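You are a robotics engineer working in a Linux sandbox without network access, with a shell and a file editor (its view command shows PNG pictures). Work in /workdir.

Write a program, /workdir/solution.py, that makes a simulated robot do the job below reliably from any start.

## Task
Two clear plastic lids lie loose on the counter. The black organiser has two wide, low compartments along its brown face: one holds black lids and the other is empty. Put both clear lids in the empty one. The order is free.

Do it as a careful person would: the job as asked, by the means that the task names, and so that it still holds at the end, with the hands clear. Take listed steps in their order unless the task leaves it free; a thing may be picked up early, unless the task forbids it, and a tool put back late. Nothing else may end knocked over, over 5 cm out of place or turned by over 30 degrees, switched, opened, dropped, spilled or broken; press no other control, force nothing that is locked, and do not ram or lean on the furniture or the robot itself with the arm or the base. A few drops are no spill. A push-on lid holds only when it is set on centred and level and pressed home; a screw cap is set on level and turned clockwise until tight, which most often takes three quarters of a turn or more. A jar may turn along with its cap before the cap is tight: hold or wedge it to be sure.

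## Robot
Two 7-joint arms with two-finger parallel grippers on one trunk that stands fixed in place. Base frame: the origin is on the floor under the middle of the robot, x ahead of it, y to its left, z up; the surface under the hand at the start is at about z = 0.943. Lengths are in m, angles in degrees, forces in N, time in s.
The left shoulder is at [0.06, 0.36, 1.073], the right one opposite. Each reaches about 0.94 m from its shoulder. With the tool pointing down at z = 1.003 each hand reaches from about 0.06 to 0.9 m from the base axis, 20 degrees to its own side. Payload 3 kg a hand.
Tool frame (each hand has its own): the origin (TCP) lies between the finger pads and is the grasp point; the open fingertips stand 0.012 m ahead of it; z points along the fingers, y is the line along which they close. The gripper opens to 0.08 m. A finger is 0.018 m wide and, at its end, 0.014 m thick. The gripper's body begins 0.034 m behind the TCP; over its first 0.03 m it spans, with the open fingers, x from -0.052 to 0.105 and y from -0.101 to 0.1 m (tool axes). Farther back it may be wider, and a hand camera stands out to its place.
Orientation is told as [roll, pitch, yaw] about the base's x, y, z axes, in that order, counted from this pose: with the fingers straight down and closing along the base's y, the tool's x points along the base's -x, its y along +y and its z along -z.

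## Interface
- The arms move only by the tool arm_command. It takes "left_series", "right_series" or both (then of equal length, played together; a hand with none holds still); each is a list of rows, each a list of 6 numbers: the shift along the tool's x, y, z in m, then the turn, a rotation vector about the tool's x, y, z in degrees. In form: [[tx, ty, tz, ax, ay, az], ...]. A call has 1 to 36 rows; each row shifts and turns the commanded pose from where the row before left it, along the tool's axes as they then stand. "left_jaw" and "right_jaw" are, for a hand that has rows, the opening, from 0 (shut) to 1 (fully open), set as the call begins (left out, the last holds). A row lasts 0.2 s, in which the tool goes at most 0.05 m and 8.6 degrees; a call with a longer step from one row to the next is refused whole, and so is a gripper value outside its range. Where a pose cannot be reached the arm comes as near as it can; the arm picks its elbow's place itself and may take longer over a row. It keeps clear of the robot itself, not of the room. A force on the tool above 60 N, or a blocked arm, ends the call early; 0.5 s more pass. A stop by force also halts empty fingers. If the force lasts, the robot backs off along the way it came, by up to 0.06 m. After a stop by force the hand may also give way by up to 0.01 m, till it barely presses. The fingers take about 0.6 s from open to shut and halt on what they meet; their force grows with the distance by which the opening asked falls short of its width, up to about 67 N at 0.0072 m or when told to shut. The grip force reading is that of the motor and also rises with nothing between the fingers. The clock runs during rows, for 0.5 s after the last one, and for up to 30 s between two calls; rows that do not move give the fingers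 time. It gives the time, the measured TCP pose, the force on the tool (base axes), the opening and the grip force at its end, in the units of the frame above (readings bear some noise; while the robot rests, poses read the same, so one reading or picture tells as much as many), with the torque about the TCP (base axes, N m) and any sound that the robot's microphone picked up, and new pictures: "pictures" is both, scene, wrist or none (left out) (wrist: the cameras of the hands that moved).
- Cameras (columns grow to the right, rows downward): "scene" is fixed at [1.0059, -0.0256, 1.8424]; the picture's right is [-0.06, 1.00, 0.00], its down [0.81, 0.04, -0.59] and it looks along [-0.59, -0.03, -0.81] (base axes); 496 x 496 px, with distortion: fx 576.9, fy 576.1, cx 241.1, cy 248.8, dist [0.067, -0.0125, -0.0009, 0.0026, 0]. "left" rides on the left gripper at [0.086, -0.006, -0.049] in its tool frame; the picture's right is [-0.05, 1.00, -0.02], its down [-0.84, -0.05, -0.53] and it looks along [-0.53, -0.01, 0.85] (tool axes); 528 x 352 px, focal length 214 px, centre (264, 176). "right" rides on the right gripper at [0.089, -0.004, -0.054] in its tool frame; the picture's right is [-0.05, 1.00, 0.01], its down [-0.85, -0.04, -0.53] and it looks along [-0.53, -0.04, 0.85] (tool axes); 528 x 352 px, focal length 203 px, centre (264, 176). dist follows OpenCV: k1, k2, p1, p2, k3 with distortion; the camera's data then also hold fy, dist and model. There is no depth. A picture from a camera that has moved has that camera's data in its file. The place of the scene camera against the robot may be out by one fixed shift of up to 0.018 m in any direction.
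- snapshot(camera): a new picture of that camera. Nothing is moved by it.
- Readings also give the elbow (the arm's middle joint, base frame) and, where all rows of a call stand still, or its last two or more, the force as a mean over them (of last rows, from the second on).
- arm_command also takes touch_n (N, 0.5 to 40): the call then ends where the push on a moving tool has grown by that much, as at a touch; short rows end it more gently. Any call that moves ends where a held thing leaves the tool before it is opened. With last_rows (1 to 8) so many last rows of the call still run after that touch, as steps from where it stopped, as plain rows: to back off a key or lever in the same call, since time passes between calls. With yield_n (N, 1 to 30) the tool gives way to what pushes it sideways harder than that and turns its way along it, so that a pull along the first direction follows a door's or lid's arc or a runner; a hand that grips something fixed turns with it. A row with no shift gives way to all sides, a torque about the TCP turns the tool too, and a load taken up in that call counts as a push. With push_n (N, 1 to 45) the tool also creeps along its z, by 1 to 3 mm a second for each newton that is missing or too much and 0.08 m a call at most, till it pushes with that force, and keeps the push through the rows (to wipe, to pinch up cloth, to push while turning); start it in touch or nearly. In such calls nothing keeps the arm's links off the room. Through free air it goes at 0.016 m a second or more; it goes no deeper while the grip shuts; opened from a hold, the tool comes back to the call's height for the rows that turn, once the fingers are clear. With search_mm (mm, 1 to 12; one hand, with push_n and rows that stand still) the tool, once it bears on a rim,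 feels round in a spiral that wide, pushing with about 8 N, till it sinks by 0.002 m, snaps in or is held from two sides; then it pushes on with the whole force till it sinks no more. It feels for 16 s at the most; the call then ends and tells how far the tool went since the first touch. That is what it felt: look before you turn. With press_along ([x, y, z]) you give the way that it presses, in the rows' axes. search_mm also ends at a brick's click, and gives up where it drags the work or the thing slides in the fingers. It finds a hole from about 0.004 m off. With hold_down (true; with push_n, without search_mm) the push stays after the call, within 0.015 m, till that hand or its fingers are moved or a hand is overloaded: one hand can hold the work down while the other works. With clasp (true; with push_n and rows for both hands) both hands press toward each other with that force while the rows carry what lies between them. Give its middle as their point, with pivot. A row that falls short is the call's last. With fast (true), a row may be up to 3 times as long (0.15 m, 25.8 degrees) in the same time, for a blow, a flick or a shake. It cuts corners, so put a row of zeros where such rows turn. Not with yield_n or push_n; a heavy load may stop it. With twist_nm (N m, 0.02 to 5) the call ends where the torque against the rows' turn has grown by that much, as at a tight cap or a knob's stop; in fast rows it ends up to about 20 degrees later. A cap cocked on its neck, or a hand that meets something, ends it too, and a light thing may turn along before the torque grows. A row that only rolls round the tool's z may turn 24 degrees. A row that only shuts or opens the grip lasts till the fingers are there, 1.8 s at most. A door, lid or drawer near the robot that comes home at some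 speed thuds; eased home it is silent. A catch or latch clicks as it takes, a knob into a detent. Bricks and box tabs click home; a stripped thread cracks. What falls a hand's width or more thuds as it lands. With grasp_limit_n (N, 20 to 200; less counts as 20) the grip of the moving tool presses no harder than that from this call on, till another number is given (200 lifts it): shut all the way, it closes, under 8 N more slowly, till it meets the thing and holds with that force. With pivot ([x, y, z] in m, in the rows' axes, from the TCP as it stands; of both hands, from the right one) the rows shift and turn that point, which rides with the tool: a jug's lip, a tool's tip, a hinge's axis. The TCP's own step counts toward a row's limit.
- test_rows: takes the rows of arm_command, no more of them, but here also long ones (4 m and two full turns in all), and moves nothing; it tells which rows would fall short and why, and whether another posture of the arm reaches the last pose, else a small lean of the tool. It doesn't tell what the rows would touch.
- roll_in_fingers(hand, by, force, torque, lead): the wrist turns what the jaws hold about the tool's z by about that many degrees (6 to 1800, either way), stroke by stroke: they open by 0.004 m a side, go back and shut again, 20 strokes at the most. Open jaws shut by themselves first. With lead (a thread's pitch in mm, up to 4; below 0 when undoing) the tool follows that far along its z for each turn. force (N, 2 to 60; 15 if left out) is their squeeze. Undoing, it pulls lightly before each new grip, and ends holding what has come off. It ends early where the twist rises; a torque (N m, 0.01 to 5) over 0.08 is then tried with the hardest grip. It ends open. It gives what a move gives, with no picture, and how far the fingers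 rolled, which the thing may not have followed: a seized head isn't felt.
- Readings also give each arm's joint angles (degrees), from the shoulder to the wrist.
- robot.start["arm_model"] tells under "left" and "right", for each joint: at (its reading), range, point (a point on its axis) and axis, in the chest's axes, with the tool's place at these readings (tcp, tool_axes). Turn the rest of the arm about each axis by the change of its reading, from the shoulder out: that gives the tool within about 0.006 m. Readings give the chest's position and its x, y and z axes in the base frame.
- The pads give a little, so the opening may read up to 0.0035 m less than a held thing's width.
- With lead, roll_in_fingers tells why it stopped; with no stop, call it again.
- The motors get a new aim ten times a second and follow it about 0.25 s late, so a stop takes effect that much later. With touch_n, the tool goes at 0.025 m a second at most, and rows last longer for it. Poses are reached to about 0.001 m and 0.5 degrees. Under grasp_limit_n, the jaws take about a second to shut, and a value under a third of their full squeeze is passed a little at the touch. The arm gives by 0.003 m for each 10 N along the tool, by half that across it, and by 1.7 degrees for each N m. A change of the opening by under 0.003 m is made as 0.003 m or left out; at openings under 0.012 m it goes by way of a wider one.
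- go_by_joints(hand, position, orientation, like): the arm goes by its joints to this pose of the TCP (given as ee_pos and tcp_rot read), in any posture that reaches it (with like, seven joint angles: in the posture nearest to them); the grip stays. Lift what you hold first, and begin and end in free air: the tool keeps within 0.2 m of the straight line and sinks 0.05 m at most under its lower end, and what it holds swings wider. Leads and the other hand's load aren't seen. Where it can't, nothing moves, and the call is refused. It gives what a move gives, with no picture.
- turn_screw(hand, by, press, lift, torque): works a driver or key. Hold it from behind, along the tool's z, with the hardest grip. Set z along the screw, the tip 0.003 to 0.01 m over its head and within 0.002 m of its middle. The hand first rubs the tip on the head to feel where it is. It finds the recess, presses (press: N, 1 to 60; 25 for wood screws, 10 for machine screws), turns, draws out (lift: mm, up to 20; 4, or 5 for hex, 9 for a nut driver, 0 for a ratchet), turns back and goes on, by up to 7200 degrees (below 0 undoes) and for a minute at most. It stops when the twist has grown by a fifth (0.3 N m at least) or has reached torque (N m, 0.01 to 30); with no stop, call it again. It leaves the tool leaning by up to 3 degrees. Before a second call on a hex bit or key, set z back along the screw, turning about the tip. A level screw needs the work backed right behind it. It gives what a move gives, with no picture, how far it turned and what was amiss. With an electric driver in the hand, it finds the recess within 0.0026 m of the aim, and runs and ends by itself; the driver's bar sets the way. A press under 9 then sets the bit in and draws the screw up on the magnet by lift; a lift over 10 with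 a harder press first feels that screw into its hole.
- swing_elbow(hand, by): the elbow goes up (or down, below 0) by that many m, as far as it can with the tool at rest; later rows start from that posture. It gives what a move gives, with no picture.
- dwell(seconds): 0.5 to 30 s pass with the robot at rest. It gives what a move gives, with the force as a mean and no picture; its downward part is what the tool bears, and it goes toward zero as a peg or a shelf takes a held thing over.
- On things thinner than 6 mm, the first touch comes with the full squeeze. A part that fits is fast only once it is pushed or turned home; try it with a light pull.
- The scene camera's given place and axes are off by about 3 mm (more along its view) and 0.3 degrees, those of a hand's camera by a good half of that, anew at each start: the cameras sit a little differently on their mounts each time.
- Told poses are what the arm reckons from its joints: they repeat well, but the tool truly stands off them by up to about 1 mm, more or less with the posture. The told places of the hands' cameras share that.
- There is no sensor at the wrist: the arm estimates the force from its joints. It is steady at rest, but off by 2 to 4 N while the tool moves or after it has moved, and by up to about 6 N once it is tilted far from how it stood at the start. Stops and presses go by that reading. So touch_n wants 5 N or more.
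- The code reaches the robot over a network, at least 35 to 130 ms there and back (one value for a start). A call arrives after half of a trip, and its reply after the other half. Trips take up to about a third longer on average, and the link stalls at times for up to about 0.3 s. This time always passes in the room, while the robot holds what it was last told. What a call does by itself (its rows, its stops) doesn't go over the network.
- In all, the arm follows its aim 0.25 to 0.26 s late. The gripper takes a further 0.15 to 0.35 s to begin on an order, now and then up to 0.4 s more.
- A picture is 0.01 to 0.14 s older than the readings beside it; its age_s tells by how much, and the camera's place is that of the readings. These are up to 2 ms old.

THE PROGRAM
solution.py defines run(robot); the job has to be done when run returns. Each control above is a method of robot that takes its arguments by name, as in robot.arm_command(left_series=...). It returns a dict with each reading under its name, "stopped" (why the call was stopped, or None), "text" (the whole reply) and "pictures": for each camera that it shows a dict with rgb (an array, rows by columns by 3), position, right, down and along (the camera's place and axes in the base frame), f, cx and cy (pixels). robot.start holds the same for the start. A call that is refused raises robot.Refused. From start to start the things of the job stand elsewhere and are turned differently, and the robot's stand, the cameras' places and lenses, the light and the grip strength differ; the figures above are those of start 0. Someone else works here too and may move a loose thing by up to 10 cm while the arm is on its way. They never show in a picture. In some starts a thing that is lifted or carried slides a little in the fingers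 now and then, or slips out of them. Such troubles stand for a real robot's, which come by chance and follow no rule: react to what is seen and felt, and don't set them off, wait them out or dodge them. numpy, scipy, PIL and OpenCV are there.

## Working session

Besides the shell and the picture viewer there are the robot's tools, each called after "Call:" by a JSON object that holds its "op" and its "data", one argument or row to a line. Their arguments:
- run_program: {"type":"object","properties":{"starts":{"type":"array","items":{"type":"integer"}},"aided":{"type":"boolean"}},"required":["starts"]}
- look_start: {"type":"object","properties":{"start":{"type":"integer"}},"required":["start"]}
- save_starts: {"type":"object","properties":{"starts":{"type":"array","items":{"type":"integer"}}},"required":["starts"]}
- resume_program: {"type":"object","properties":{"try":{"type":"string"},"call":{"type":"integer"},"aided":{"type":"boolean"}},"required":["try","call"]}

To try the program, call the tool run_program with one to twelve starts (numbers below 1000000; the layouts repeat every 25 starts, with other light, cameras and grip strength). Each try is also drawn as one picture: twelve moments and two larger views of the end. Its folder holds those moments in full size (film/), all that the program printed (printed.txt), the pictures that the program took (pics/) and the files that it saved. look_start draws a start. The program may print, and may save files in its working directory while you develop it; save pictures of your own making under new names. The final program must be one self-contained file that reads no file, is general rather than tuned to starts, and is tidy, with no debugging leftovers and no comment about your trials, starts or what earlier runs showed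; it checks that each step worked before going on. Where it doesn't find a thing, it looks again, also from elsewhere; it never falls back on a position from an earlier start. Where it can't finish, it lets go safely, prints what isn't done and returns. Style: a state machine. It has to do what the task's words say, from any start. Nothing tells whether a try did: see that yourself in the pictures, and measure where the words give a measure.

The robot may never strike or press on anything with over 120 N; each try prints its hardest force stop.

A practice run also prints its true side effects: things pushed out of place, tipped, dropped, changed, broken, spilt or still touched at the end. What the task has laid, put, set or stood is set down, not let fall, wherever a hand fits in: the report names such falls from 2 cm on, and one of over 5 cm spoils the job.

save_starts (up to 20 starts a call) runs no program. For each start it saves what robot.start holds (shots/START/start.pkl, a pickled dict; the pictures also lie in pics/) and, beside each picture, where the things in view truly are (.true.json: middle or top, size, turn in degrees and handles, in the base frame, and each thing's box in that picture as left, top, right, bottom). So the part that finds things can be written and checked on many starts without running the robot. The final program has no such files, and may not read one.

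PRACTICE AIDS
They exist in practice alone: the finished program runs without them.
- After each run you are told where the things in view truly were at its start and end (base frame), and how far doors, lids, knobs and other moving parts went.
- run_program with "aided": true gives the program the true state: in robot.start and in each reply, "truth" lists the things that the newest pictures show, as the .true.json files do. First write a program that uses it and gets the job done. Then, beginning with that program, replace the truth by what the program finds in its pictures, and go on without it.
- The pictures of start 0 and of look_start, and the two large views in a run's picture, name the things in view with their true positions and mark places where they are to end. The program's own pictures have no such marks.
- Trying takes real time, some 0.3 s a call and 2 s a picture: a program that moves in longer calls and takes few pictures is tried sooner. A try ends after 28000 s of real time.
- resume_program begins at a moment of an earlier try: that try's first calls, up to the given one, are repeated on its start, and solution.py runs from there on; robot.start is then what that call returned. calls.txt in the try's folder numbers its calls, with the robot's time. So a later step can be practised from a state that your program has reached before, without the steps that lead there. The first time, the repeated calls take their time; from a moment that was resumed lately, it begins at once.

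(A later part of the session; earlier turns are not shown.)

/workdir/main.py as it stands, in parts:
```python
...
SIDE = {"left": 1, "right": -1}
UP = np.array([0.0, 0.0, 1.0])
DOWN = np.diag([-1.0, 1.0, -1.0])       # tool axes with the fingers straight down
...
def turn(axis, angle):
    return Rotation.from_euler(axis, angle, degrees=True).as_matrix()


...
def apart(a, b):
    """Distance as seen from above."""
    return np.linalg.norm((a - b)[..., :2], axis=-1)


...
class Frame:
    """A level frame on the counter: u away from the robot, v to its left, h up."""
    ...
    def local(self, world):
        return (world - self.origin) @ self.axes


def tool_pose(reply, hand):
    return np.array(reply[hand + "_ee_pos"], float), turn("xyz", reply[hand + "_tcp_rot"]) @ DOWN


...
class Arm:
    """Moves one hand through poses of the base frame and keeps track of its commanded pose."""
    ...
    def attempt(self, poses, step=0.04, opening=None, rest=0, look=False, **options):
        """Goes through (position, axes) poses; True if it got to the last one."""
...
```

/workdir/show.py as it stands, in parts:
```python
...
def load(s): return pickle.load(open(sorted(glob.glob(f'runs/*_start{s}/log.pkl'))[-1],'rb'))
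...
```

```bash
cd /workdir && for s in 512 516; do d=runs/063_start$s; echo == $s; cat $d/printed.txt; awk '{printf "%s:%s%s ",$1,$2,($4=="arm_command"?"":"/"$4)}' $d/calls.txt; echo; python3 - $d <<'E'
import sys,glob,json,cv2
d=sys.argv[1]
for f in sorted(glob.glob(d+'/pics/*t.json'))[8:]:
    j=json.load(open(f));print(f.split('/')[-1][:5],[round(x,3) for x in j['position']],end='; ')
print()
im=cv2.imread(d+'/film.png'); s=1400/im.shape[1]
cv2.imwrite(f'f{d[-3:]}.jpg',cv2.resize(im,None,fx=s,fy=s,interpolation=cv2.INTER_AREA)[:660],[1,85])
E
done
```

```text
== 512
Not done: 1 of 2 clear lids not seen lying in the compartment.
1:1.9 2:3.9 3:6.2 4:13.4 5:16.2 6:17.9 7:20.9 8:22.8 9:23.6 10:25.5 11:28.4 12:30.5 13:31.2 14:32.1 15:33.9 16:36.3/go_by_joints 17:40.2 18:42.7 19:43.3/test_rows 20:46.5 21:48.9 22:50.8 23:51.2/test_rows 24:54.7 25:55.9 26:57.9 27:61.6 28:63.8 29:67.0 30:67.3/test_rows 31:70.1 32:71.3 33:73.2 34:75.8 35:78.1 36:80.1 37:81.6 38:83.7/go_by_joints 39:84.8 40:88.0/go_by_joints 41:90.4 42:92.7 43:94.1 44:96.6 45:102.3 46:103.9 47:107.4 48:108.6 49:112.5 50:115.5 51:118.2 52:120.6 53:124.1 54:129.7 55:131.2 56:138.9 57:141.1 58:142.8 59:145.0 60:152.0 61:154.9/go_by_joints 62:155.5/test_rows 63:160.6 64:161.8 65:163.6 66:166.7 67:169.2 68:169.7/test_rows 69:172.4 70:173.6 71:175.3 72:176.7 73:178.8 74:181.2 75:181.5/test_rows 76:184.2 77:185.4 78:187.2 79:190.9 80:193.3 81:195.6 82:195.9/test_rows 83:198.8 84:200.0 85:201.8 86:204.8 87:207.1 88:209.6 89:211.9 90:215.2 91:217.1 92:219.4 93:222.9 94:224.8 95:227.2 96:230.7 97:232.6 98:234.9 
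022_r [0.571, -0.049, 1.139]; 024_r [0.503, -0.201, 1.14]; 026_r [0.61, -0.196, 1.075]; 028_r [0.501, -0.208, 1.14]; 029_r [0.443, -0.227, 1.139]; 031_r [0.555, -0.211, 1.075]; 034_r [0.556, -0.21, 1.015]; 038_r [0.317, -0.098, 1.14]; 041_r [0.422, -0.097, 1.075]; 043_r [0.423, -0.097, 1.015]; 047_r [0.27, -0.088, 1.14]; 054_l [0.29, -0.004, 1.1]; 065_l [0.647, -0.001, 1.109]; 066_l [0.727, 0.009, 1.109]; 079_l [0.705, 0.006, 1.161]; 084_r [0.626, -0.143, 1.049]; 089_r [0.565, -0.022, 1.14]; 092_r [0.642, -0.022, 1.045]; 098_r [0.511, -0.021, 1.141]; 100_r [0.617, -0.023, 1.075]; 102_r [0.618, -0.023, 1.015]; 106_r [0.33, -0.03, 1.14]; 108_r [0.437, -0.041, 1.075]; 110_r [0.437, -0.041, 1.016]; 114_r [0.269, -0.089, 1.139]; 115_r [0.269, -0.138, 1.141]; 116_l [0.466, 0.204, 1.336]; 116_r [0.465, -0.199, 1.337]; 118_l [0.286, 0.165, 1.349]; 118_r [0.286, -0.16, 1.35]; 119_l [0.297, 0.455, 1.349]; 119_r [0.296, -0.45, 1.351]; 120_l [0.505, 0.245, 1.306]; 120_r [0.505, -0.159, 1.307]; 121_l [0.326, 0.205, 1.32]; 121_r [0.326, -0.12, 1.321]; 122_l [0.337, 0.496, 1.319]; 122_r [0.337, -0.409, 1.321]; 124_l [0.426, 0.165, 1.367]; 124_r [0.426, -0.239, 1.367]; 125_l [0.246, 0.126, 1.38]; 125_r [0.246, -0.199, 1.381]; 126_l [0.257, 0.416, 1.38]; 126_r [0.256, -0.489, 1.382]; 
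== 516
slide: stopped in row 23 (right hand): the force on the tool passed its limit at 60 N (the readings are from after the stop); the commanded pose is now the measured one
Done: both clear lids lie in the compartment that was empty.
1:1.9 2:3.9 3:6.4 4:13.6 5:16.5 6:18.4 7:21.4 8:23.4 9:24.2 10:26.3 11:29.3 12:31.4 13:32.3 14:33.3 15:36.9 16:39.3 17:41.1/go_by_joints 18:44.0 19:46.4 20:47.7/go_by_joints 21:47.9/test_rows 22:52.7 23:54.0 24:55.9 25:60.4 26:62.6 27:65.0 28:65.5/test_rows 29:68.3 30:69.6 31:71.6 32:74.5 33:76.8 34:78.8 35:80.4 36:82.5/go_by_joints 37:83.7 38:87.2/go_by_joints 39:89.7 40:92.0 41:93.5 42:96.1 43:101.7 44:103.3 45:107.2 46:108.4 47:113.3 48:116.4 49:119.2 50:120.8 51:124.5 52:130.1 53:131.8 54:139.6 55:141.8 56:143.7 57:145.9 58:154.3 59:157.3/go_by_joints 60:157.6/test_rows 61:161.8 62:163.1 63:165.0 64:170.2 65:172.2 66:174.4 67:177.4/go_by_joints 68:180.0 69:182.0 70:184.5 71:188.4 72:189.5/test_rows 73:193.9 74:195.2 75:197.0 76:200.9 77:203.1 78:206.7 79:207.6/test_rows 80:211.1 81:212.4 82:214.4 83:218.1 84:220.3 85:223.3 86:224.7 87:227.7/go_by_joints 88:230.2 89:232.4 90:233.9 91:236.5 92:242.3 93:244.0 94:247.8 95:249.0 96:253.9 97:257.0 98:259.8 99:262.5 100:266.1 101:271.8 102:273.6 103:281.4 104:289.3 105:291.1 106:293.4 107:302.6 108:305.6/go_by_joints 
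019_l [0.496, 0.105, 1.127]; 023_r [0.478, -0.359, 1.128]; 028_l [0.606, 0.108, 1.063]; 031_l [0.606, 0.108, 1.003]; 035_l [0.288, 0.09, 1.127]; 038_l [0.392, 0.089, 1.062]; 040_l [0.393, 0.089, 1.002]; 045_l [0.228, 0.087, 1.127]; 051_r [0.243, 0.004, 1.084]; 063_r [0.622, -0.147, 1.096]; 065_r [0.702, -0.166, 1.094]; 077_r [0.68, -0.16, 1.145]; 082_r [0.604, -0.341, 1.063]; 085_r [0.605, -0.342, 1.004]; 091_l [0.465, 0.198, 1.334]; 091_r [0.464, -0.195, 1.335]; 092_l [0.284, 0.158, 1.347]; 092_r [0.283, -0.155, 1.349]; 094_l [0.295, 0.449, 1.348]; 094_r [0.294, -0.445, 1.349]; 095_r [0.394, -0.162, 1.129]; 097_r [0.513, -0.143, 1.063]; 100_r [0.514, -0.143, 1.003]; 103_r [0.3, -0.01, 1.129]; 106_r [0.413, 0.007, 1.064]; 108_r [0.413, 0.007, 1.004]; 112_r [0.227, 0.095, 1.128]; 115_r [0.242, 0.004, 1.083]; 125_r [0.625, -0.148, 1.095]; 126_r [0.688, -0.162, 1.094]; 138_r [0.68, -0.16, 1.143]; 
```

View /workdir/f512.jpg

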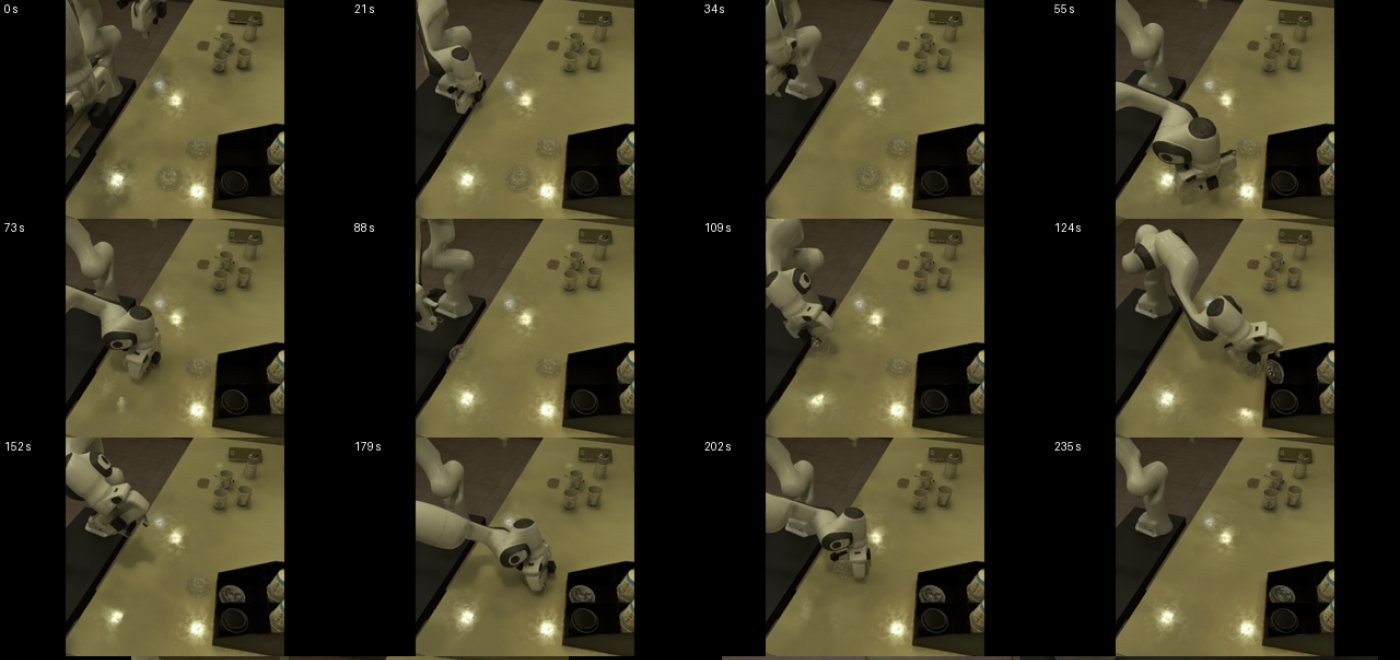

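```bash
cd /workdir && python3 - <<'E'
import cv2,numpy as np
L=[('512',n) for n in ('043_right','047_right','106_right','108_right','110_right','114_right')]+[('516',n) for n in ('082_right','085_right','095_right')]
ims=[cv2.putText(cv2.imread(f'runs/063_start{s}/pics/{n}.png'),s+' '+n,(5,20),0,.7,(0,0,255),2) for s,n in L]
cv2.imwrite('v/a.jpg',cv2.resize(np.vstack([np.hstack(ims[i:i+3]) for i in (0,3,6)]),None,fx=.94,fy=.94))
E
```

```text
(no output)
```

View /workdir/v/a.jpg

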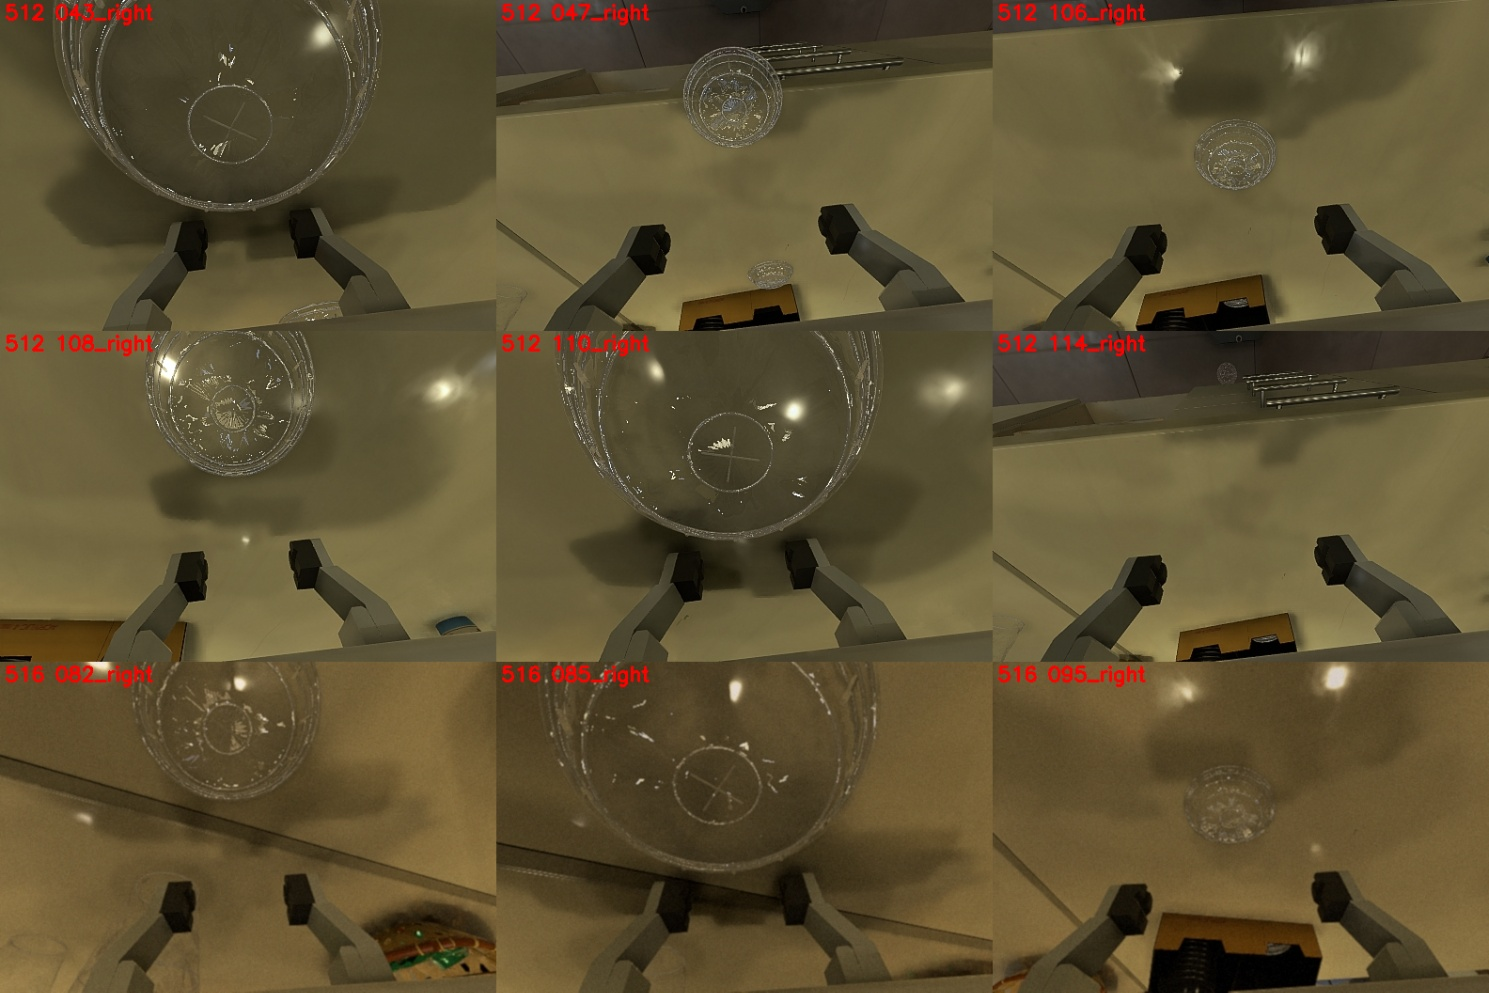

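View /workdir/f516.jpg

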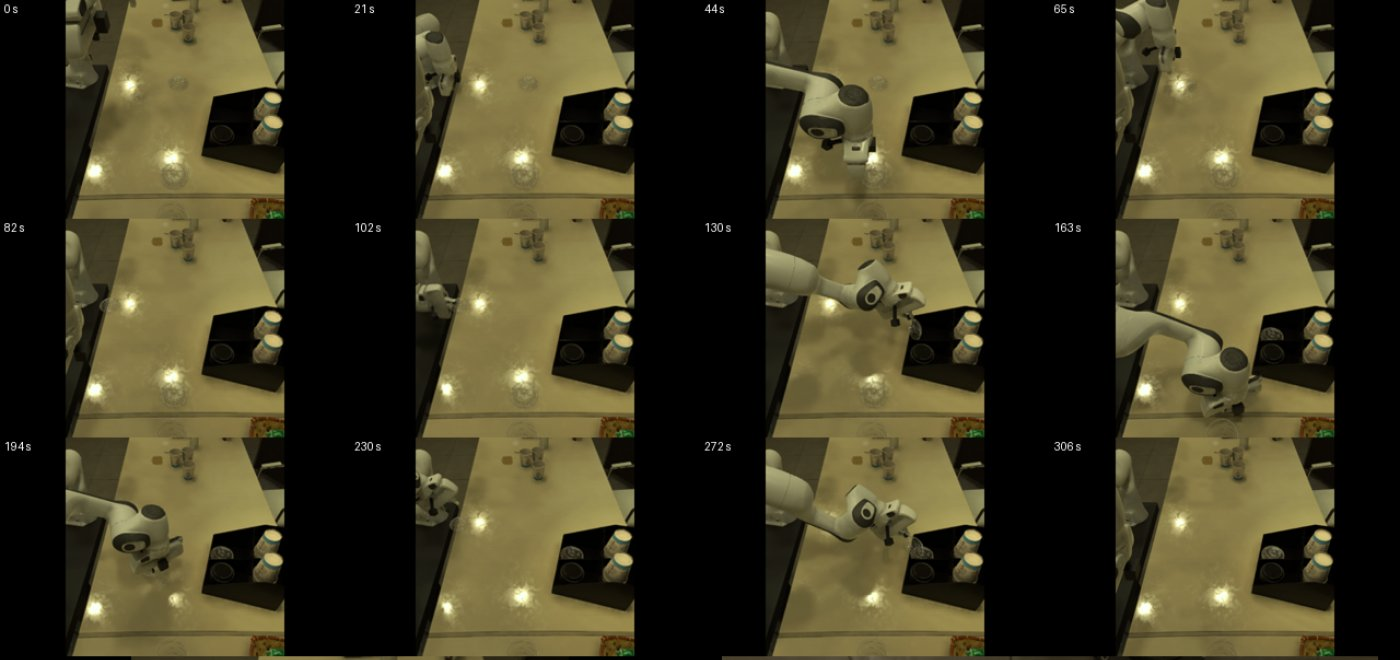

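```bash
cd /workdir && cat > solution.py <<'E'
def run(robot):
    r=robot.start
    print({k:v for k,v in r.items() if k not in('pictures','text','truth','arm_model') and not k.startswith(('left','chest'))})
    s=robot.snapshot(camera='right')
    print([(t['centre'],t['tilt']) for t in s.get('truth',[]) if t['name']=='clear lid'])
E
```

```text
(no output)
```

Call:
{"op": "resume_program", "data": {
  "try": "063_start512",
  "call": 85,
  "aided": true
}}

```text
start 512: the program ran to its end; ended at 202 s after 1 calls; force stops 0; side effects: the hand isn't clear of clear lid; picture: runs/065_start512/film.png
truly, at the start (base frame, m): clear lid middle [0.63, -0.21, 0.955], turned 34.0 degrees; organiser front left bay top [0.848, -0.062, 0.95], turned -82.0 degrees; clear lid middle [0.701, -0.053, 0.955], turned 170.0 degrees
truly, at the end (base frame, m): clear lid middle [0.838, -0.06, 0.959], turned 42.0 degrees; organiser front left bay top [0.848, -0.062, 0.95], turned -82.0 degrees; clear lid middle [0.459, -0.031, 0.955], turned 171.0 degrees; black lid middle [0.855, -0.204, 0.959], turned -105.0 degrees; black lid middle [0.855, -0.204, 0.967], turned -4.0 degrees; black lid middle [0.855, -0.204, 0.975], turned -127.0 degrees; black lid middle [0.855, -0.204, 0.982], turned -71.0 degrees; black lid middle [0.855, -0.204, 0.99], turned 98.0 degrees; black lid middle [0.855, -0.205, 0.998], turned 19.0 degrees; black lid middle [0.855, -0.205, 1.006], turned -15.0 degrees; black lid middle [0.855, -0.205, 1.014], turned 154.0 degrees; black lid middle [0.855, -0.205, 1.022], turned 8.0 degrees; black lid middle [0.855, -0.205, 1.03], turned 109.0 degrees; black lid middle [0.855, -0.206, 1.038], turned -105.0 degrees; paper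 cup middle [0.685, 0.483, 0.992], turned -44.0 degrees; black cup organiser middle [0.917, -0.119, 1.029], turned -82.0 degrees
{'stopped': None, 't': 201.8, 'right_ee_pos': [0.5144, -0.0065, 0.9614], 'right_tcp_rot': [-0.1, 0.0, 24.8], 'right_ft_force': [0.2, 2.0, -0.5], 'right_moment': [-0.15, 0.09, 0.08], 'right_grip_width': 0.0438, 'right_grip_force': 0.2, 'right_joint angles': [21.1, 12.8, 17.4, 119.8, -5.2, 48.2, 16.7], 'right_elbow': [0.188, -0.2842, 1.3639], "right joints allow a turn about the tool's z of": [100.0, -260.0]}
[([0.838, -0.06, 0.959], 0), ([0.459, -0.031, 0.955], 0)]
```

Call:
{"op": "resume_program", "data": {
  "try": "063_start512",
  "call": 86,
  "aided": true
}}

```text
start 512: the program ran to its end; ended at 205 s after 1 calls; force stops 0; side effects: the hand isn't clear of clear lid; picture: runs/066_start512/film.png
truly, at the start (base frame, m): clear lid middle [0.63, -0.21, 0.955], turned 34.0 degrees; organiser front left bay top [0.848, -0.062, 0.95], turned -82.0 degrees; clear lid middle [0.701, -0.053, 0.955], turned 170.0 degrees
truly, at the end (base frame, m): clear lid middle [0.838, -0.06, 0.959], turned 42.0 degrees; organiser front left bay top [0.848, -0.062, 0.95], turned -82.0 degrees; clear lid middle [0.352, -0.081, 0.955], turned 170.0 degrees; top counter chest drawer middle [0.578, 0.066, 0.809], slid to 0.0 (shut 0.0, open 0.475); second counter chest drawer middle [0.578, 0.066, 0.66], slid to 0.0 (shut 0.0, open 0.475); paper cup middle [0.685, 0.483, 0.992], turned -44.0 degrees
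truly, parts that move: top counter chest drawer slides from 0 (shut) to 475 (open) mm: 0 at the start, 0 to 0 on the way, 0 at the end; second counter chest drawer slides from 0 (shut) to 475 (open) mm: 0 at the start, 0 to 0 on the way, 0 at the end
{'stopped': None, 't': 204.8, 'right_ee_pos': [0.3991, -0.0598, 0.9606], 'right_tcp_rot': [-0.1, 0.0, 24.8], 'right_ft_force': [-0.2, 1.6, -1.4], 'right_moment': [-0.09, 0.0, -0.05], 'right_grip_width': 0.0438, 'right_grip_force': 0.2, 'right_joint angles': [22.2, -7.0, 19.6, 144.3, 3.3, 42.3, 14.3], 'right_elbow': [0.085, -0.3202, 1.3959], "right joints allow a turn about the tool's z of": [110.0, -220.0]}
[([0.838, -0.06, 0.959], 0), ([0.352, -0.081, 0.955], 0)]
```

Call:
{"op": "resume_program", "data": {
  "try": "063_start512",
  "call": 87,
  "aided": true
}}

```text
start 512: the program ran to its end; ended at 207 s after 1 calls; force stops 0; side effects: clear lid on the floor; picture: runs/067_start512/film.png
truly, at the start (base frame, m): clear lid middle [0.63, -0.21, 0.955], turned 34.0 degrees; organiser front left bay top [0.848, -0.062, 0.95], turned -82.0 degrees; clear lid middle [0.701, -0.053, 0.955], turned 170.0 degrees
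truly, at the end (base frame, m): clear lid middle [0.838, -0.06, 0.959], turned 42.0 degrees; organiser front left bay top [0.848, -0.062, 0.95], turned -82.0 degrees; clear lid middle [0.345, -0.077, 0.015], turned 122.0 degrees; top counter chest drawer middle [0.578, 0.066, 0.809], slid to 0.0 (shut 0.0, open 0.475); second counter chest drawer middle [0.578, 0.066, 0.66], slid to 0.0 (shut 0.0, open 0.475); paper cup middle [0.685, 0.483, 0.992], turned -44.0 degrees
truly, parts that move: top counter chest drawer slides from 0 (shut) to 475 (open) mm: 0 at the start, 0 to 0 on the way, 0 at the end; second counter chest drawer slides from 0 (shut) to 475 (open) mm: 0 at the start, 0 to 0 on the way, 0 at the end
{'stopped': None, 't': 207.1, 'right_ee_pos': [0.387, -0.0651, 0.9608], 'right_tcp_rot': [-0.1, 0.0, 25.3], 'right_ft_force': [-1.8, 0.5, -0.7], 'right_moment': [-0.14, -0.14, -0.01], 'right_grip_width': 0.0438, 'right_grip_force': 0.2, 'right_joint angles': [22.7, -9.1, 19.6, 146.5, 4.4, 42.2, 13.5], 'right_elbow': [0.074, -0.3242, 1.3969], "right joints allow a turn about the tool's z of": [110.0, -220.0], 'heard': 'thud'}
[([0.838, -0.06, 0.959], 0), ([0.345, -0.077, 0.015], 0)]
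```

Call:
{"op": "resume_program", "data": {
  "try": "063_start516",
  "call": 63,
  "aided": true
}}

```text
start 516: the program ran to its end; ended at 165 s after 1 calls; force stops 0; side effects: the hand isn't clear of clear lid; picture: runs/068_start516/film.png
truly, at the start (base frame, m): clear lid middle [0.611, -0.369, 0.946], turned 57.0 degrees; organiser front left bay top [0.839, -0.117, 0.94], turned -105.0 degrees; clear lid middle [0.632, 0.113, 0.946], turned 119.0 degrees
truly, at the end (base frame, m): clear lid middle [0.611, -0.369, 0.946], turned 57.0 degrees; organiser front left bay top [0.839, -0.117, 0.94], turned -105.0 degrees; clear lid middle [0.82, -0.11, 0.95], turned 108.0 degrees; clear plastic cup middle [0.605, -0.534, 0.989], turned -49.0 degrees; black lid middle [0.79, -0.251, 0.965], turned -150.0 degrees; black lid middle [0.79, -0.251, 0.973], turned -94.0 degrees; black lid middle [0.79, -0.251, 0.981], turned 75.0 degrees; black lid middle [0.79, -0.252, 0.989], turned -4.0 degrees; black lid middle [0.79, -0.252, 0.997], turned -38.0 degrees; black lid middle [0.79, -0.252, 1.005], turned 131.0 degrees; black lid middle [0.79, -0.252, 1.013], turned -15.0 degrees; black lid middle [0.79, -0.253, 1.021], turned 86.0 degrees; black lid middle [0.79, -0.253, 1.029], turned -128.0 degrees; green mint sweet middle [0.911, -0.516, 0.951], turned -86.0 degrees; green mint sweet middle [0.931, -0.504, 0.963], turned -5.0 degrees; green mint sweet middle [0.933, -0.508, 0.945], turned -2.0 degrees
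{'stopped': None, 't': 165.0, 'right_ee_pos': [0.6357, -0.4221, 0.9521], 'right_tcp_rot': [0.1, 0.3, -65.8], 'right_ft_force': [-0.3, -0.7, 0.2], 'right_moment': [0.15, -0.03, -0.06], 'right_grip_width': 0.044, 'right_grip_force': 0.2, 'right_joint angles': [-11.5, 13.6, 5.4, 119.5, -1.3, 47.0, 60.4], 'right_elbow': [0.2132, -0.383, 1.3611], "right joints allow a turn about the tool's z of": [60.0, -300.0]}
[([0.611, -0.369, 0.946], 0), ([0.82, -0.11, 0.95], 0)]
```

Call:
{"op": "resume_program", "data": {
  "try": "063_start516",
  "call": 64,
  "aided": true
}}

```text
start 516: the program ran to its end; ended at 170 s after 1 calls; force stops 1, the hardest at 60 N; side effects: the hand isn't clear of clear lid; picture: runs/069_start516/film.png
truly, at the start (base frame, m): clear lid middle [0.611, -0.369, 0.946], turned 57.0 degrees; organiser front left bay top [0.839, -0.117, 0.94], turned -105.0 degrees; clear lid middle [0.632, 0.113, 0.946], turned 119.0 degrees
truly, at the end (base frame, m): clear lid middle [0.522, -0.169, 0.946], turned 67.0 degrees; organiser front left bay top [0.839, -0.117, 0.94], turned -105.0 degrees; clear lid middle [0.82, -0.11, 0.95], turned 108.0 degrees; black lid middle [0.79, -0.251, 0.981], turned 75.0 degrees; black lid middle [0.79, -0.252, 0.989], turned -4.0 degrees; black lid middle [0.79, -0.252, 0.997], turned -38.0 degrees; black lid middle [0.79, -0.252, 1.005], turned 131.0 degrees; black lid middle [0.79, -0.252, 1.013], turned -15.0 degrees; black lid middle [0.79, -0.253, 1.021], turned 86.0 degrees; black lid middle [0.79, -0.253, 1.029], turned -128.0 degrees; clear plastic cup middle [0.605, -0.534, 0.989], turned -49.0 degrees; black cup organiser middle [0.88, -0.197, 1.019], turned -105.0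 degrees; paper cup middle [0.924, -0.287, 1.088], turned -113.0 degrees; paper cup middle [0.924, -0.287, 1.098], turned -68.0 degrees; paper cup middle [0.924, -0.287, 1.107], turned -23.0 degrees; paper cup middle [0.622, 0.624, 0.982], turned -20.0 degrees
{'stopped': 'stopped in row 23 (right hand): the force on the tool passed its limit at 60 N (the readings are from after the stop); the commanded pose is now the measured one', 't': 170.2, 'right_ee_pos': [0.5405, -0.21, 0.9537], 'right_tcp_rot': [0.0, 0.3, -65.8], 'right_ft_force': [-0.9, -0.9, 0.9], 'right_moment': [0.2, -0.12, -0.06], 'right_grip_width': 0.044, 'right_grip_force': 0.2, 'right_joint angles': [2.2, 2.1, 15.1, 135.1, -0.3, 42.9, 83.3], 'right_elbow': [0.1502, -0.335, 1.3861], "right joints allow a turn about the tool's z of": [30.0, -290.0], 'stops so far': '1, the hardest at 60 N', 'stopped in row 23 (right hand)': 'the force on the tool passed its limit at 60 N (the readings are from after the stop); the commanded pose is now the measured one'}
[([0.522, -0.169, 0.946], 0), ([0.82, -0.11, 0.95], 0)]
```

```bash
cd /workdir && cat > solution.py <<'E'
import numpy as np
def run(robot):
    for i in range(14):
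        r=robot.arm_command(right_series=[[0.004 if i<3 else 0.002,0,0,0,0,0]],pictures='wrist')
        l=[(t['centre'],t['tilt']) for t in r.get('truth',[]) if t['name']=='clear lid' and t['centre'][0]<.6]
        print(r['right_ee_pos'],r['right_tcp_rot'],r['right_ft_force'],l,l and round(float(np.linalg.norm(np.subtract(l[0][0],r['right_ee_pos'])[:2])),4),r.get('heard'))
        if not l or l[0][0][2]<.9: break
E
```

```text
(no output)
```

Call:
{"op": "resume_program", "data": {
  "try": "063_start512",
  "call": 86,
  "aided": true
}}

```text
start 512: the program ran to its end; ended at 215 s after 14 calls; force stops 0; side effects: clear lid on the floor; clear lid was dropped, not set down; picture: runs/070_start512/film.png
truly, at the start (base frame, m): clear lid middle [0.63, -0.21, 0.955], turned 34.0 degrees; organiser front left bay top [0.848, -0.062, 0.95], turned -82.0 degrees; clear lid middle [0.701, -0.053, 0.955], turned 170.0 degrees
truly, at the end (base frame, m): clear lid middle [0.838, -0.06, 0.959], turned 42.0 degrees; organiser front left bay top [0.848, -0.062, 0.95], turned -82.0 degrees; clear lid middle [0.316, -0.096, 0.952], turned 167.0 degrees; top counter chest drawer middle [0.578, 0.066, 0.809], slid to 0.0 (shut 0.0, open 0.475); second counter chest drawer middle [0.578, 0.066, 0.66], slid to 0.0 (shut 0.0, open 0.475); paper cup middle [0.685, 0.483, 0.992], turned -44.0 degrees
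truly, parts that move: top counter chest drawer slides from 0 (shut) to 475 (open) mm: 0 at the start, 0 to 0 on the way, 0 at the end; second counter chest drawer slides from 0 (shut) to 475 (open) mm: 0 at the start, 0 to 0 on the way, 0 at the end
[0.3953, -0.0614, 0.9606] [-0.1, 0.0, 24.8] [-0.3, 0.7, -0.8] [([0.349, -0.083, 0.955], 0)] 0.0511 None
[0.3913, -0.0633, 0.9611] [-0.1, 0.0, 24.8] [0.1, 0.7, -0.8] [([0.344, -0.088, 0.955], 0)] 0.0534 None
[0.3885, -0.0653, 0.9609] [-0.1, 0.0, 24.8] [-0.4, 0.9, 0.0] [([0.342, -0.088, 0.955], 0)] 0.0517 None
[0.3859, -0.0661, 0.9607] [-0.1, 0.0, 24.8] [-0.2, 1.0, 0.1] [([0.339, -0.089, 0.955], 0)] 0.0522 None
[0.384, -0.0668, 0.9606] [-0.1, 0.0, 24.8] [0.1, 1.1, -0.3] [([0.338, -0.089, 0.955], 0)] 0.0511 None
[0.3828, -0.0673, 0.9608] [-0.1, 0.0, 24.8] [0.5, 1.1, -0.2] [([0.336, -0.089, 0.955], 0)] 0.0516 None
[0.3809, -0.0688, 0.9608] [-0.1, 0.0, 24.8] [0.6, 1.0, -0.4] [([0.334, -0.09, 0.955], 0)] 0.0515 None
[0.3787, -0.0695, 0.9607] [-0.1, 0.0, 24.8] [0.8, 1.0, -0.1] [([0.332, -0.091, 0.955], 0)] 0.0514 None
[0.377, -0.0699, 0.9607] [-0.1, 0.0, 24.8] [0.5, 0.4, 0.0] [([0.33, -0.092, 0.955], 0)] 0.0519 None
[0.3754, -0.0706, 0.9607] [-0.1, 0.0, 24.8] [0.2, 0.5, -0.5] [([0.329, -0.092, 0.955], 0)] 0.0511 None
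[0.3738, -0.0721, 0.9609] [-0.1, 0.0, 24.8] [0.1, 0.3, -0.7] [([0.327, -0.094, 0.955], 0)] 0.0517 None
[0.3718, -0.0727, 0.961] [-0.1, 0.0, 24.8] [0.8, 0.1, -0.9] [([0.325, -0.094, 0.955], 0)] 0.0514 None
[0.3698, -0.0731, 0.9609] [-0.1, 0.0, 24.8] [0.5, 0.2, -1.2] [([0.323, -0.095, 0.955], 0)] 0.0517 None
[0.3683, -0.0747, 0.9607] [-0.1, 0.0, 24.8] [0.9, 0.7, -1.5] [([0.317, -0.096, 0.953], 30)] 0.0555 None
```

```bash
cd /workdir && cp main.py solution.py && cat > t19.py <<'E'
import pickle,glob,numpy as np
from main import *
rows=[]
for f in sorted(glob.glob('runs/*/log.pkl')):
    try: L=pickle.load(open(f,'rb'))
    except Exception: continue
    if not L or not isinstance(L[0],tuple): continue
    for i in range(3,len(L)-1):
        (s,r),(s2,r2)=L[i],L[i+1]
        if s=='slide' and s2=='locate' and not r.get('pictures'):
            h=min(SIDE,key=lambda h:r[h+'_ee_pos'][2]);p,a=tool_pose(r,h)
            if abs(r[h+'_grip_width']-.044)>.002 or a[2,2]>-.99: continue
            nxt=next((x for _,x in L[i+1:] if x.get('pictures') and x.get('truth')),None)
            j=next(k for k in range(i,0,-1) if L[k][1].get('pictures'))
            ls=[np.array(t['centre']) for t in (nxt or {}).get('truth',[]) if t['name']=='clear lid']
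            if not ls: continue
            l=min(ls,key=lambda l:apart(l,p));d=a.T@(l-p);z0=l[2]-.0095
            zs=[round((L[k][1][h+'_ee_pos'][2]-.012-z0)*1e3,1) for k in range(j,i+1)]
            rows.append((f[5:-8],round(d[0]*1e3-59.7,1),round(d[1]*1e3,1),zs,round(float(apart(np.array(L[j][1][h+'_ee_pos']),p)),2),round(float(Frame(*r['edge']).local(l)[0]),3) if r.get('edge') else None,[L[k][1][h+'_ft_force'][2] for k in range(j,i+1)]))
pickle.dump(rows,open('slides.pkl','wb'))
e=np.array([r[1] for r in rows]);print(len(rows),np.percentile(e,[0,1,5,25,50,75,95,99,100]))
print('tip z start',np.percentile([r[3][0] for r in rows],[0,5,50,95,100]),'end',np.percentile([r[3][-1] for r in rows],[0,5,50,95,100]),'drift',np.percentile([r[3][-1]-r[3][0] for r in rows],[0,5,50,95,100]))
for r in rows:
    if abs(r[1]-np.median(e))>1.8 or abs(r[2])>2.5 or max(r[3])>5 or max(map(abs,r[6]))>5: print(*r[:3],[float(x) for x in r[3]],*r[4:])
E
timeout 570 python3 t19.py
```

```text
374 [-1.020e+01 -1.727e+00 -1.200e+00 -7.000e-01 -2.000e-01  1.000e-01
  9.350e-01  2.035e+00  1.260e+02]
tip z start [1.5   2.465 3.2   4.135 4.6  ] end [1.8 2.3 3.3 4.1 4.6] drift [-1.1 -0.7  0.   0.7  1.2]
014_start101 2.7 -0.5 [3.4, 2.9, 3.1] 0.18 0.007 [1.0, 1.1, 0.5]
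027_start222 2.4 -3.8 [3.8, 3.5, 3.6] 0.12 0.006 [-0.3, -0.5, -0.8]
037_start349 3.2 4.6 [4.0, 3.2, 3.5] 0.39 0.129 [1.3, 0.5, 1.0]
037_start349 1.9 8.2 [3.1, 2.9, 3.0] 0.13 0.005 [0.8, -0.8, -0.2]
048_start212 126.0 23.9 [2.4, 3.3, 3.1] 0.16 0.01 [1.9, -0.7, 0.7]
061_start417 -10.2 4.3 [3.5, 4.5, 4.5] 0.18 0.019 [0.3, 2.5, 3.6]
```

```bash
cd /workdir && cat > flick.txt <<'E'

def run(robot):
    import json
    arm=Arm(robot,'right');z0=0.9457;out=[];rng=np.random.default_rng(SEED)
    def lid():
        l=[t for t in arm.reply.get('truth',[]) if t['name']=='clear lid' and t['centre'][0]<.7]
        return np.array(l[0]['centre']) if l else None
    L=np.array([0.459,-0.031,0.955])
    def behind(way,h,axes):
        p=np.append((L-0.058*way)[:2],z0+0.012+h)
        arm.attempt([(arm.position+.035*UP,arm.axes),(p+.035*UP,axes),(p+.01*UP,axes)],step=.03)
        arm.attempt([(p,axes)],step=.004);arm.attempt([(p,axes)]);return p
    try:
      for k in range(N):
        h,step=SETTINGS[k%len(SETTINGS)]
        yaw=np.clip(np.degrees(np.arctan2(L[1]+.06,L[0]-.34))+rng.uniform(-20,20),-28,28)
        axes=turn('z',yaw)@DOWN;way=axes[:,0];p=behind(way,h,axes)+.006*way
        while L[0]>.355:
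            p=p+.013*way
            arm.attempt([(p,axes)]*2+[(p-.001*way,axes)],step=step,look=True)
            L=lid()
            if L is None or L[2]<.9: print('lost',k,h,step);return
            d=axes.T@(L-np.array(arm.reply['right_ee_pos']))
            out.append((k,h,step,float(L[0]),arm.reply['right_ee_pos'][2]-.012-z0,float(d[0]),float(d[1]),arm.reply['right_ft_force'][2],arm.reply['stopped']))
            if d[0]<.047: break
        arm.attempt([(p-.012*way,axes)],step=.006)
        yaw=np.degrees(np.arctan2(-.06-L[1],.1))+rng.uniform(-10,10)
        axes=turn('z',yaw)@DOWN;way=-axes[:,0]
        if L[0]<.39:
            p=behind(way,.002,axes)
            arm.attempt([(p+(.405-L[0])*way,axes),(p+(.395-L[0])*way,axes)],step=.008)
            arm.attempt([(arm.position+.04*UP+.06*way,axes)] if 0 else [(arm.position+.04*UP,axes),(arm.position+.04*UP+.09*way,axes)],look=True);L=lid()
            arm.position[2]+=0
    finally: json.dump(out,open('flick.json','w'))
E
cat > t20.py <<'E'
import json,sys,glob,numpy as np
o=sum([json.load(open(f)) for a in sys.argv[1:] for f in glob.glob(f'runs/{a}*/flick.json')],[])
for s in sorted({(r[1],r[2]) for r in o}):
    R=[r for r in o if (r[1],r[2])==s];a=np.array([r[3:8] for r in R])
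    print(s,len(R),'z',np.percentile(a[:,1]*1e3,[0,50,100]).round(1),'gap',np.percentile(a[:,2]*1e3,[0,10,50,90,100]).round(1),'side',abs(a[:,3]*1e3).max().round(1),'Fz',np.percentile(a[:,4],[0,50,100]).round(1),'stops',sum(bool(r[8]) for r in R),[(round(r[3],3),round(r[5]*1e3,1)) for r in R if r[5]>.0542])
E
(cat main.py flick.txt; echo "SEED=1;N=42;SETTINGS=[(h/1e3,.004) for h in (0,0.8,1.5,2.2,3,3.6,4.2)]") > solution.py
```

```text
(no output)
```

Call:
{"op": "resume_program", "data": {
  "try": "063_start512",
  "call": 85,
  "aided": true
}}

```text
start 512: the program ran to its end; ended at 1073 s after 546 calls; force stops 3, the hardest at 60 N; side effects: none; picture: runs/071_start512/film.png
truly, at the start (base frame, m): clear lid middle [0.63, -0.21, 0.955], turned 34.0 degrees; organiser front left bay top [0.848, -0.062, 0.95], turned -82.0 degrees; clear lid middle [0.701, -0.053, 0.955], turned 170.0 degrees
truly, at the end (base frame, m): clear lid middle [0.838, -0.06, 0.959], turned 42.0 degrees; organiser front left bay top [0.848, -0.062, 0.95], turned -82.0 degrees; clear lid middle [0.397, -0.069, 0.955], turned 124.0 degrees; top counter chest drawer middle [0.578, 0.066, 0.809], slid to 0.0 (shut 0.0, open 0.475); second counter chest drawer middle [0.578, 0.066, 0.66], slid to 0.0 (shut 0.0, open 0.475); paper cup middle [0.685, 0.483, 0.992], turned -44.0 degrees; black lid middle [0.855, -0.204, 0.99], turned 98.0 degrees; black lid middle [0.855, -0.205, 0.998], turned 19.0 degrees; black lid middle [0.855, -0.204, 0.982], turned -71.0 degrees; black lid middle [0.855, -0.205, 1.006], turned -15.0 degrees; black lid middle [0.855, -0.204, 0.975], turned -127.0 degrees; black lid middle [0.855, -0.205, 1.014], turned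 154.0 degrees; black lid middle [0.855, -0.204, 0.967], turned -4.0 degrees
truly, parts that move: top counter chest drawer slides from 0 (shut) to 475 (open) mm: 0 at the start, 0 to 0 on the way, 0 at the end; second counter chest drawer slides from 0 (shut) to 475 (open) mm: 0 at the start, 0 to 0 on the way, 0 at the end
```

```bash
cd /workdir && cp main.py solution.py; python3 t20.py 071
```

```text
(0.0, 0.004) 29 z [0.1 0.3 0.7] gap [50.7 51.  51.9 52.4 53.2] side 1.7 Fz [-0.1  2.5  5.3] stops 0 []
(0.0008, 0.004) 24 z [0.3 0.8 1.2] gap [51.3 51.7 52.5 53.1 53.3] side 1.6 Fz [-0.6  0.6  2. ] stops 0 []
(0.0015, 0.004) 22 z [1.  1.4 1.8] gap [51.4 51.8 52.4 53.2 54.4] side 1.3 Fz [-1.   0.9  1.7] stops 0 [(0.345, 54.4)]
(0.0022, 0.004) 24 z [1.2 2.2 2.8] gap [51.7 51.9 52.5 52.8 53.1] side 1.3 Fz [-0.5  1.   2.1] stops 0 []
(0.003, 0.004) 22 z [2.6 3.  3.5] gap [51.5 52.  52.5 52.8 53.1] side 2.1 Fz [-0.4  0.5  1.6] stops 0 []
(0.0036, 0.004) 24 z [2.9 3.6 4.3] gap [51.3 51.8 52.2 53.1 53.3] side 1.4 Fz [-0.5  0.6  1.9] stops 0 []
(0.004200000000000001, 0.004) 23 z [3.9 4.1 4.6] gap [51.1 51.4 52.1 52.8 53.1] side 0.9 Fz [-0.4  1.1  2.1] stops 0 []
```

```bash
cd /workdir && grep -v "arm_command$" runs/071_start512/calls.txt | head; python3 - <<'E'
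import json,numpy as np
o=json.load(open('runs/071_start512/flick.json'))
T=[float(l.split()[1]) for l in open('runs/071_start512/calls.txt')]
T=T[-546:];D=np.diff([201.8]+T).round(1);i=0
for k in range(42):
    n=sum(r[0]==k for r in o);m=3+n+1+3+2
    first=[r for r in o if r[0]==k]
    print(k,D[i:i+3].tolist(),n,D[i+3+n:i+m].tolist(),first and round(first[-1][3],3),end=' | ');i+=m
print(i)
E
sed -i "s/log.append((cur\['state'\],dict(r,call=cur\['n'\],/log.append((cur['state'],dict(r,args=k,call=cur['n'],/" dev.txt; cat main.py dev.txt > solution.py
```

```text
16 36.3 s go_by_joints
19 43.3 s test_rows
23 51.2 s test_rows
30 67.3 s test_rows
38 83.7 s go_by_joints
40 88.0 s go_by_joints
61 154.9 s go_by_joints
62 155.5 s test_rows
68 169.7 s test_rows
75 181.5 s test_rows
0 [1.5, 1.2, 0.7] 9 [1.0, 2.3, 1.1, 0.7, 2.6, 1.7] 0.347 | 1 [1.6, 1.1, 0.8] 4 [1.0, 2.1, 1.2, 0.7, 2.5, 1.8] 0.347 | 2 [1.5, 1.2, 0.7] 4 [1.0, 2.1, 1.2, 0.7, 2.5, 1.8] 0.345 | 3 [1.7, 1.2, 0.7] 4 [1.0, 2.1, 1.2, 0.7, 2.5, 1.8] 0.347 | 4 [1.5, 1.1, 0.8] 4 [0.9, 2.2, 1.1, 0.7, 2.6, 1.7] 0.347 | 5 [1.6, 1.1, 0.8] 4 [1.0, 2.1, 1.2, 0.7, 1.9, 1.8] 0.346 | 6 [1.7, 1.2, 0.7] 3 [1.1, 2.1, 1.1, 0.8, 2.5, 1.7] 0.345 | 7 [1.6, 1.1, 0.8] 4 [1.0, 2.1, 1.2, 0.7, 2.6, 1.7] 0.346 | 8 [1.5, 1.2, 0.7] 4 [0.9, 2.3, 1.2, 0.7, 1.8, 1.7] 0.348 | 9 [1.6, 1.1, 0.7] 2 [1.0, 2.1, 1.2, 0.7, 2.3, 1.8] 0.35 | 10 [1.7, 1.2, 0.7] 4 [0.9, 2.2, 1.1, 0.7, 2.6, 1.7] 0.347 | 11 [1.6, 1.1, 0.7] 4 [1.0, 2.1, 1.2, 0.7, 2.5, 1.8] 0.347 | 12 [1.7, 1.2, 0.7] 4 [0.9, 2.0, 1.1, 0.8, 2.3, 1.7] 0.352 | 13 [1.8, 1.1, 0.7] 4 [1.0, 2.1, 1.1, 0.8, 2.5, 1.8] 0.346 | 14 [1.7, 1.2, 0.7] 4 [0.9, 2.0, 1.1, 0.8, 2.5, 1.7] 0.349 | 15 [1.6, 1.1, 0.8] 4 [0.9, 2.0, 1.1, 0.7, 2.6, 1.7] 0.347 | 16 [1.6, 1.1, 0.7] 4 [0.9, 2.3, 1.1, 0.8, 2.5, 1.8] 0.345 | 17 [1.5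, 1.1, 0.8] 4 [0.9, 2.1, 1.2, 0.7, 2.6, 1.7] 0.346 | 18 [1.9, 1.2, 0.7] 4 [1.0, 2.1, 1.1, 0.8, 2.5, 1.7] 0.346 | 19 [1.8, 1.1, 0.8] 4 [0.9, 2.1, 1.2, 0.7, 2.6, 1.7] 0.346 | 20 [1.5, 1.2, 0.7] 4 [0.9, 2.3, 1.2, 0.7, 2.6, 1.7] 0.345 | 21 [1.5, 1.2, 0.7] 4 [0.9, 2.2, 1.1, 0.8, 2.5, 1.8] 0.346 | 22 [1.5, 1.1, 0.8] 4 [0.9, 2.1, 1.2, 0.7, 2.6, 1.7] 0.347 | 23 [1.6, 1.1, 0.7] 4 [1.0, 2.3, 1.1, 0.7, 2.6, 1.7] 0.346 | 24 [1.9, 1.1, 0.8] 4 [0.9, 2.2, 1.1, 0.7, 2.6, 1.9] 0.348 | 25 [1.7, 1.2, 0.7] 4 [0.9, 2.3, 1.1, 0.8, 2.3, 1.8] 0.35 | 26 [1.7, 1.2, 0.7] 4 [0.9, 2.3, 1.2, 0.7, 2.6, 1.7] 0.346 | 27 [1.6, 1.1, 0.8] 4 [0.9, 2.3, 1.1, 0.8, 2.5, 1.8] 0.347 | 28 [1.9, 1.1, 0.8] 4 [0.9, 2.3, 1.1, 0.8, 2.5, 1.8] 0.346 | 29 [1.5, 1.2, 0.7] 4 [0.9, 2.2, 1.1, 0.7, 2.6, 1.7] 0.345 | 30 [2.0, 1.1, 0.7] 4 [1.0, 2.3, 1.1, 0.7, 2.4, 1.7] 0.349 | 31 [1.8, 1.1, 0.8] 4 [1.0, 2.3, 1.1, 0.7, 2.6, 1.7] 0.345 | 32 [1.6, 1.1, 0.7] 3 [0.9, 2.2, 1.1, 0.7, 2.4, 1.7] 0.352 | 33 [1.8, 1.1, 0.8] 4 [1.0, 2.1, 1.2, 0.7, 2.3, 1.8] 0.353 | 34 [1.9, 1.2, 0.7] 4 [0.9, 2.3, 1.2, 0.7, 2.6, 1.7] 0.349 | 35 [1.9, 1.2, 0.7] 4 [0.9, 2.0, 1.1, 0.8, 2.5, 1.8] 0.348 | 36 [2.1, 1.1, 0.8] 4 [1.0, 2.1, 1.1, 0.8, 2.3, 1.9] 0.35 | 37 [1.5, 1.2, 0.7] 4 [1.0, 2.2, 1.2, 0.7, 2.6, 1.7] 0.346 | 38 [1.8, 1.1, 0.7] 4 [1.0, 2.1, 1.2, 0.7, 2.1, 1.7] 0.349 | 39 [1.6, 1.1, 0.7] 3 [0.9, 2.2, 1.1, 0.7, 2.4, 1.7] 0.355 | 40 [1.6, 1.1, 0.7] 4 [1.0, 2.1, 1.2, 0.7, 2.6, 1.7] 0.346 | 41 [1.5, 1.2, 0.7] 4 [1.1, 2.2, 1.2, 0.7, 2.6, 1.7] 0.347 | 546
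```

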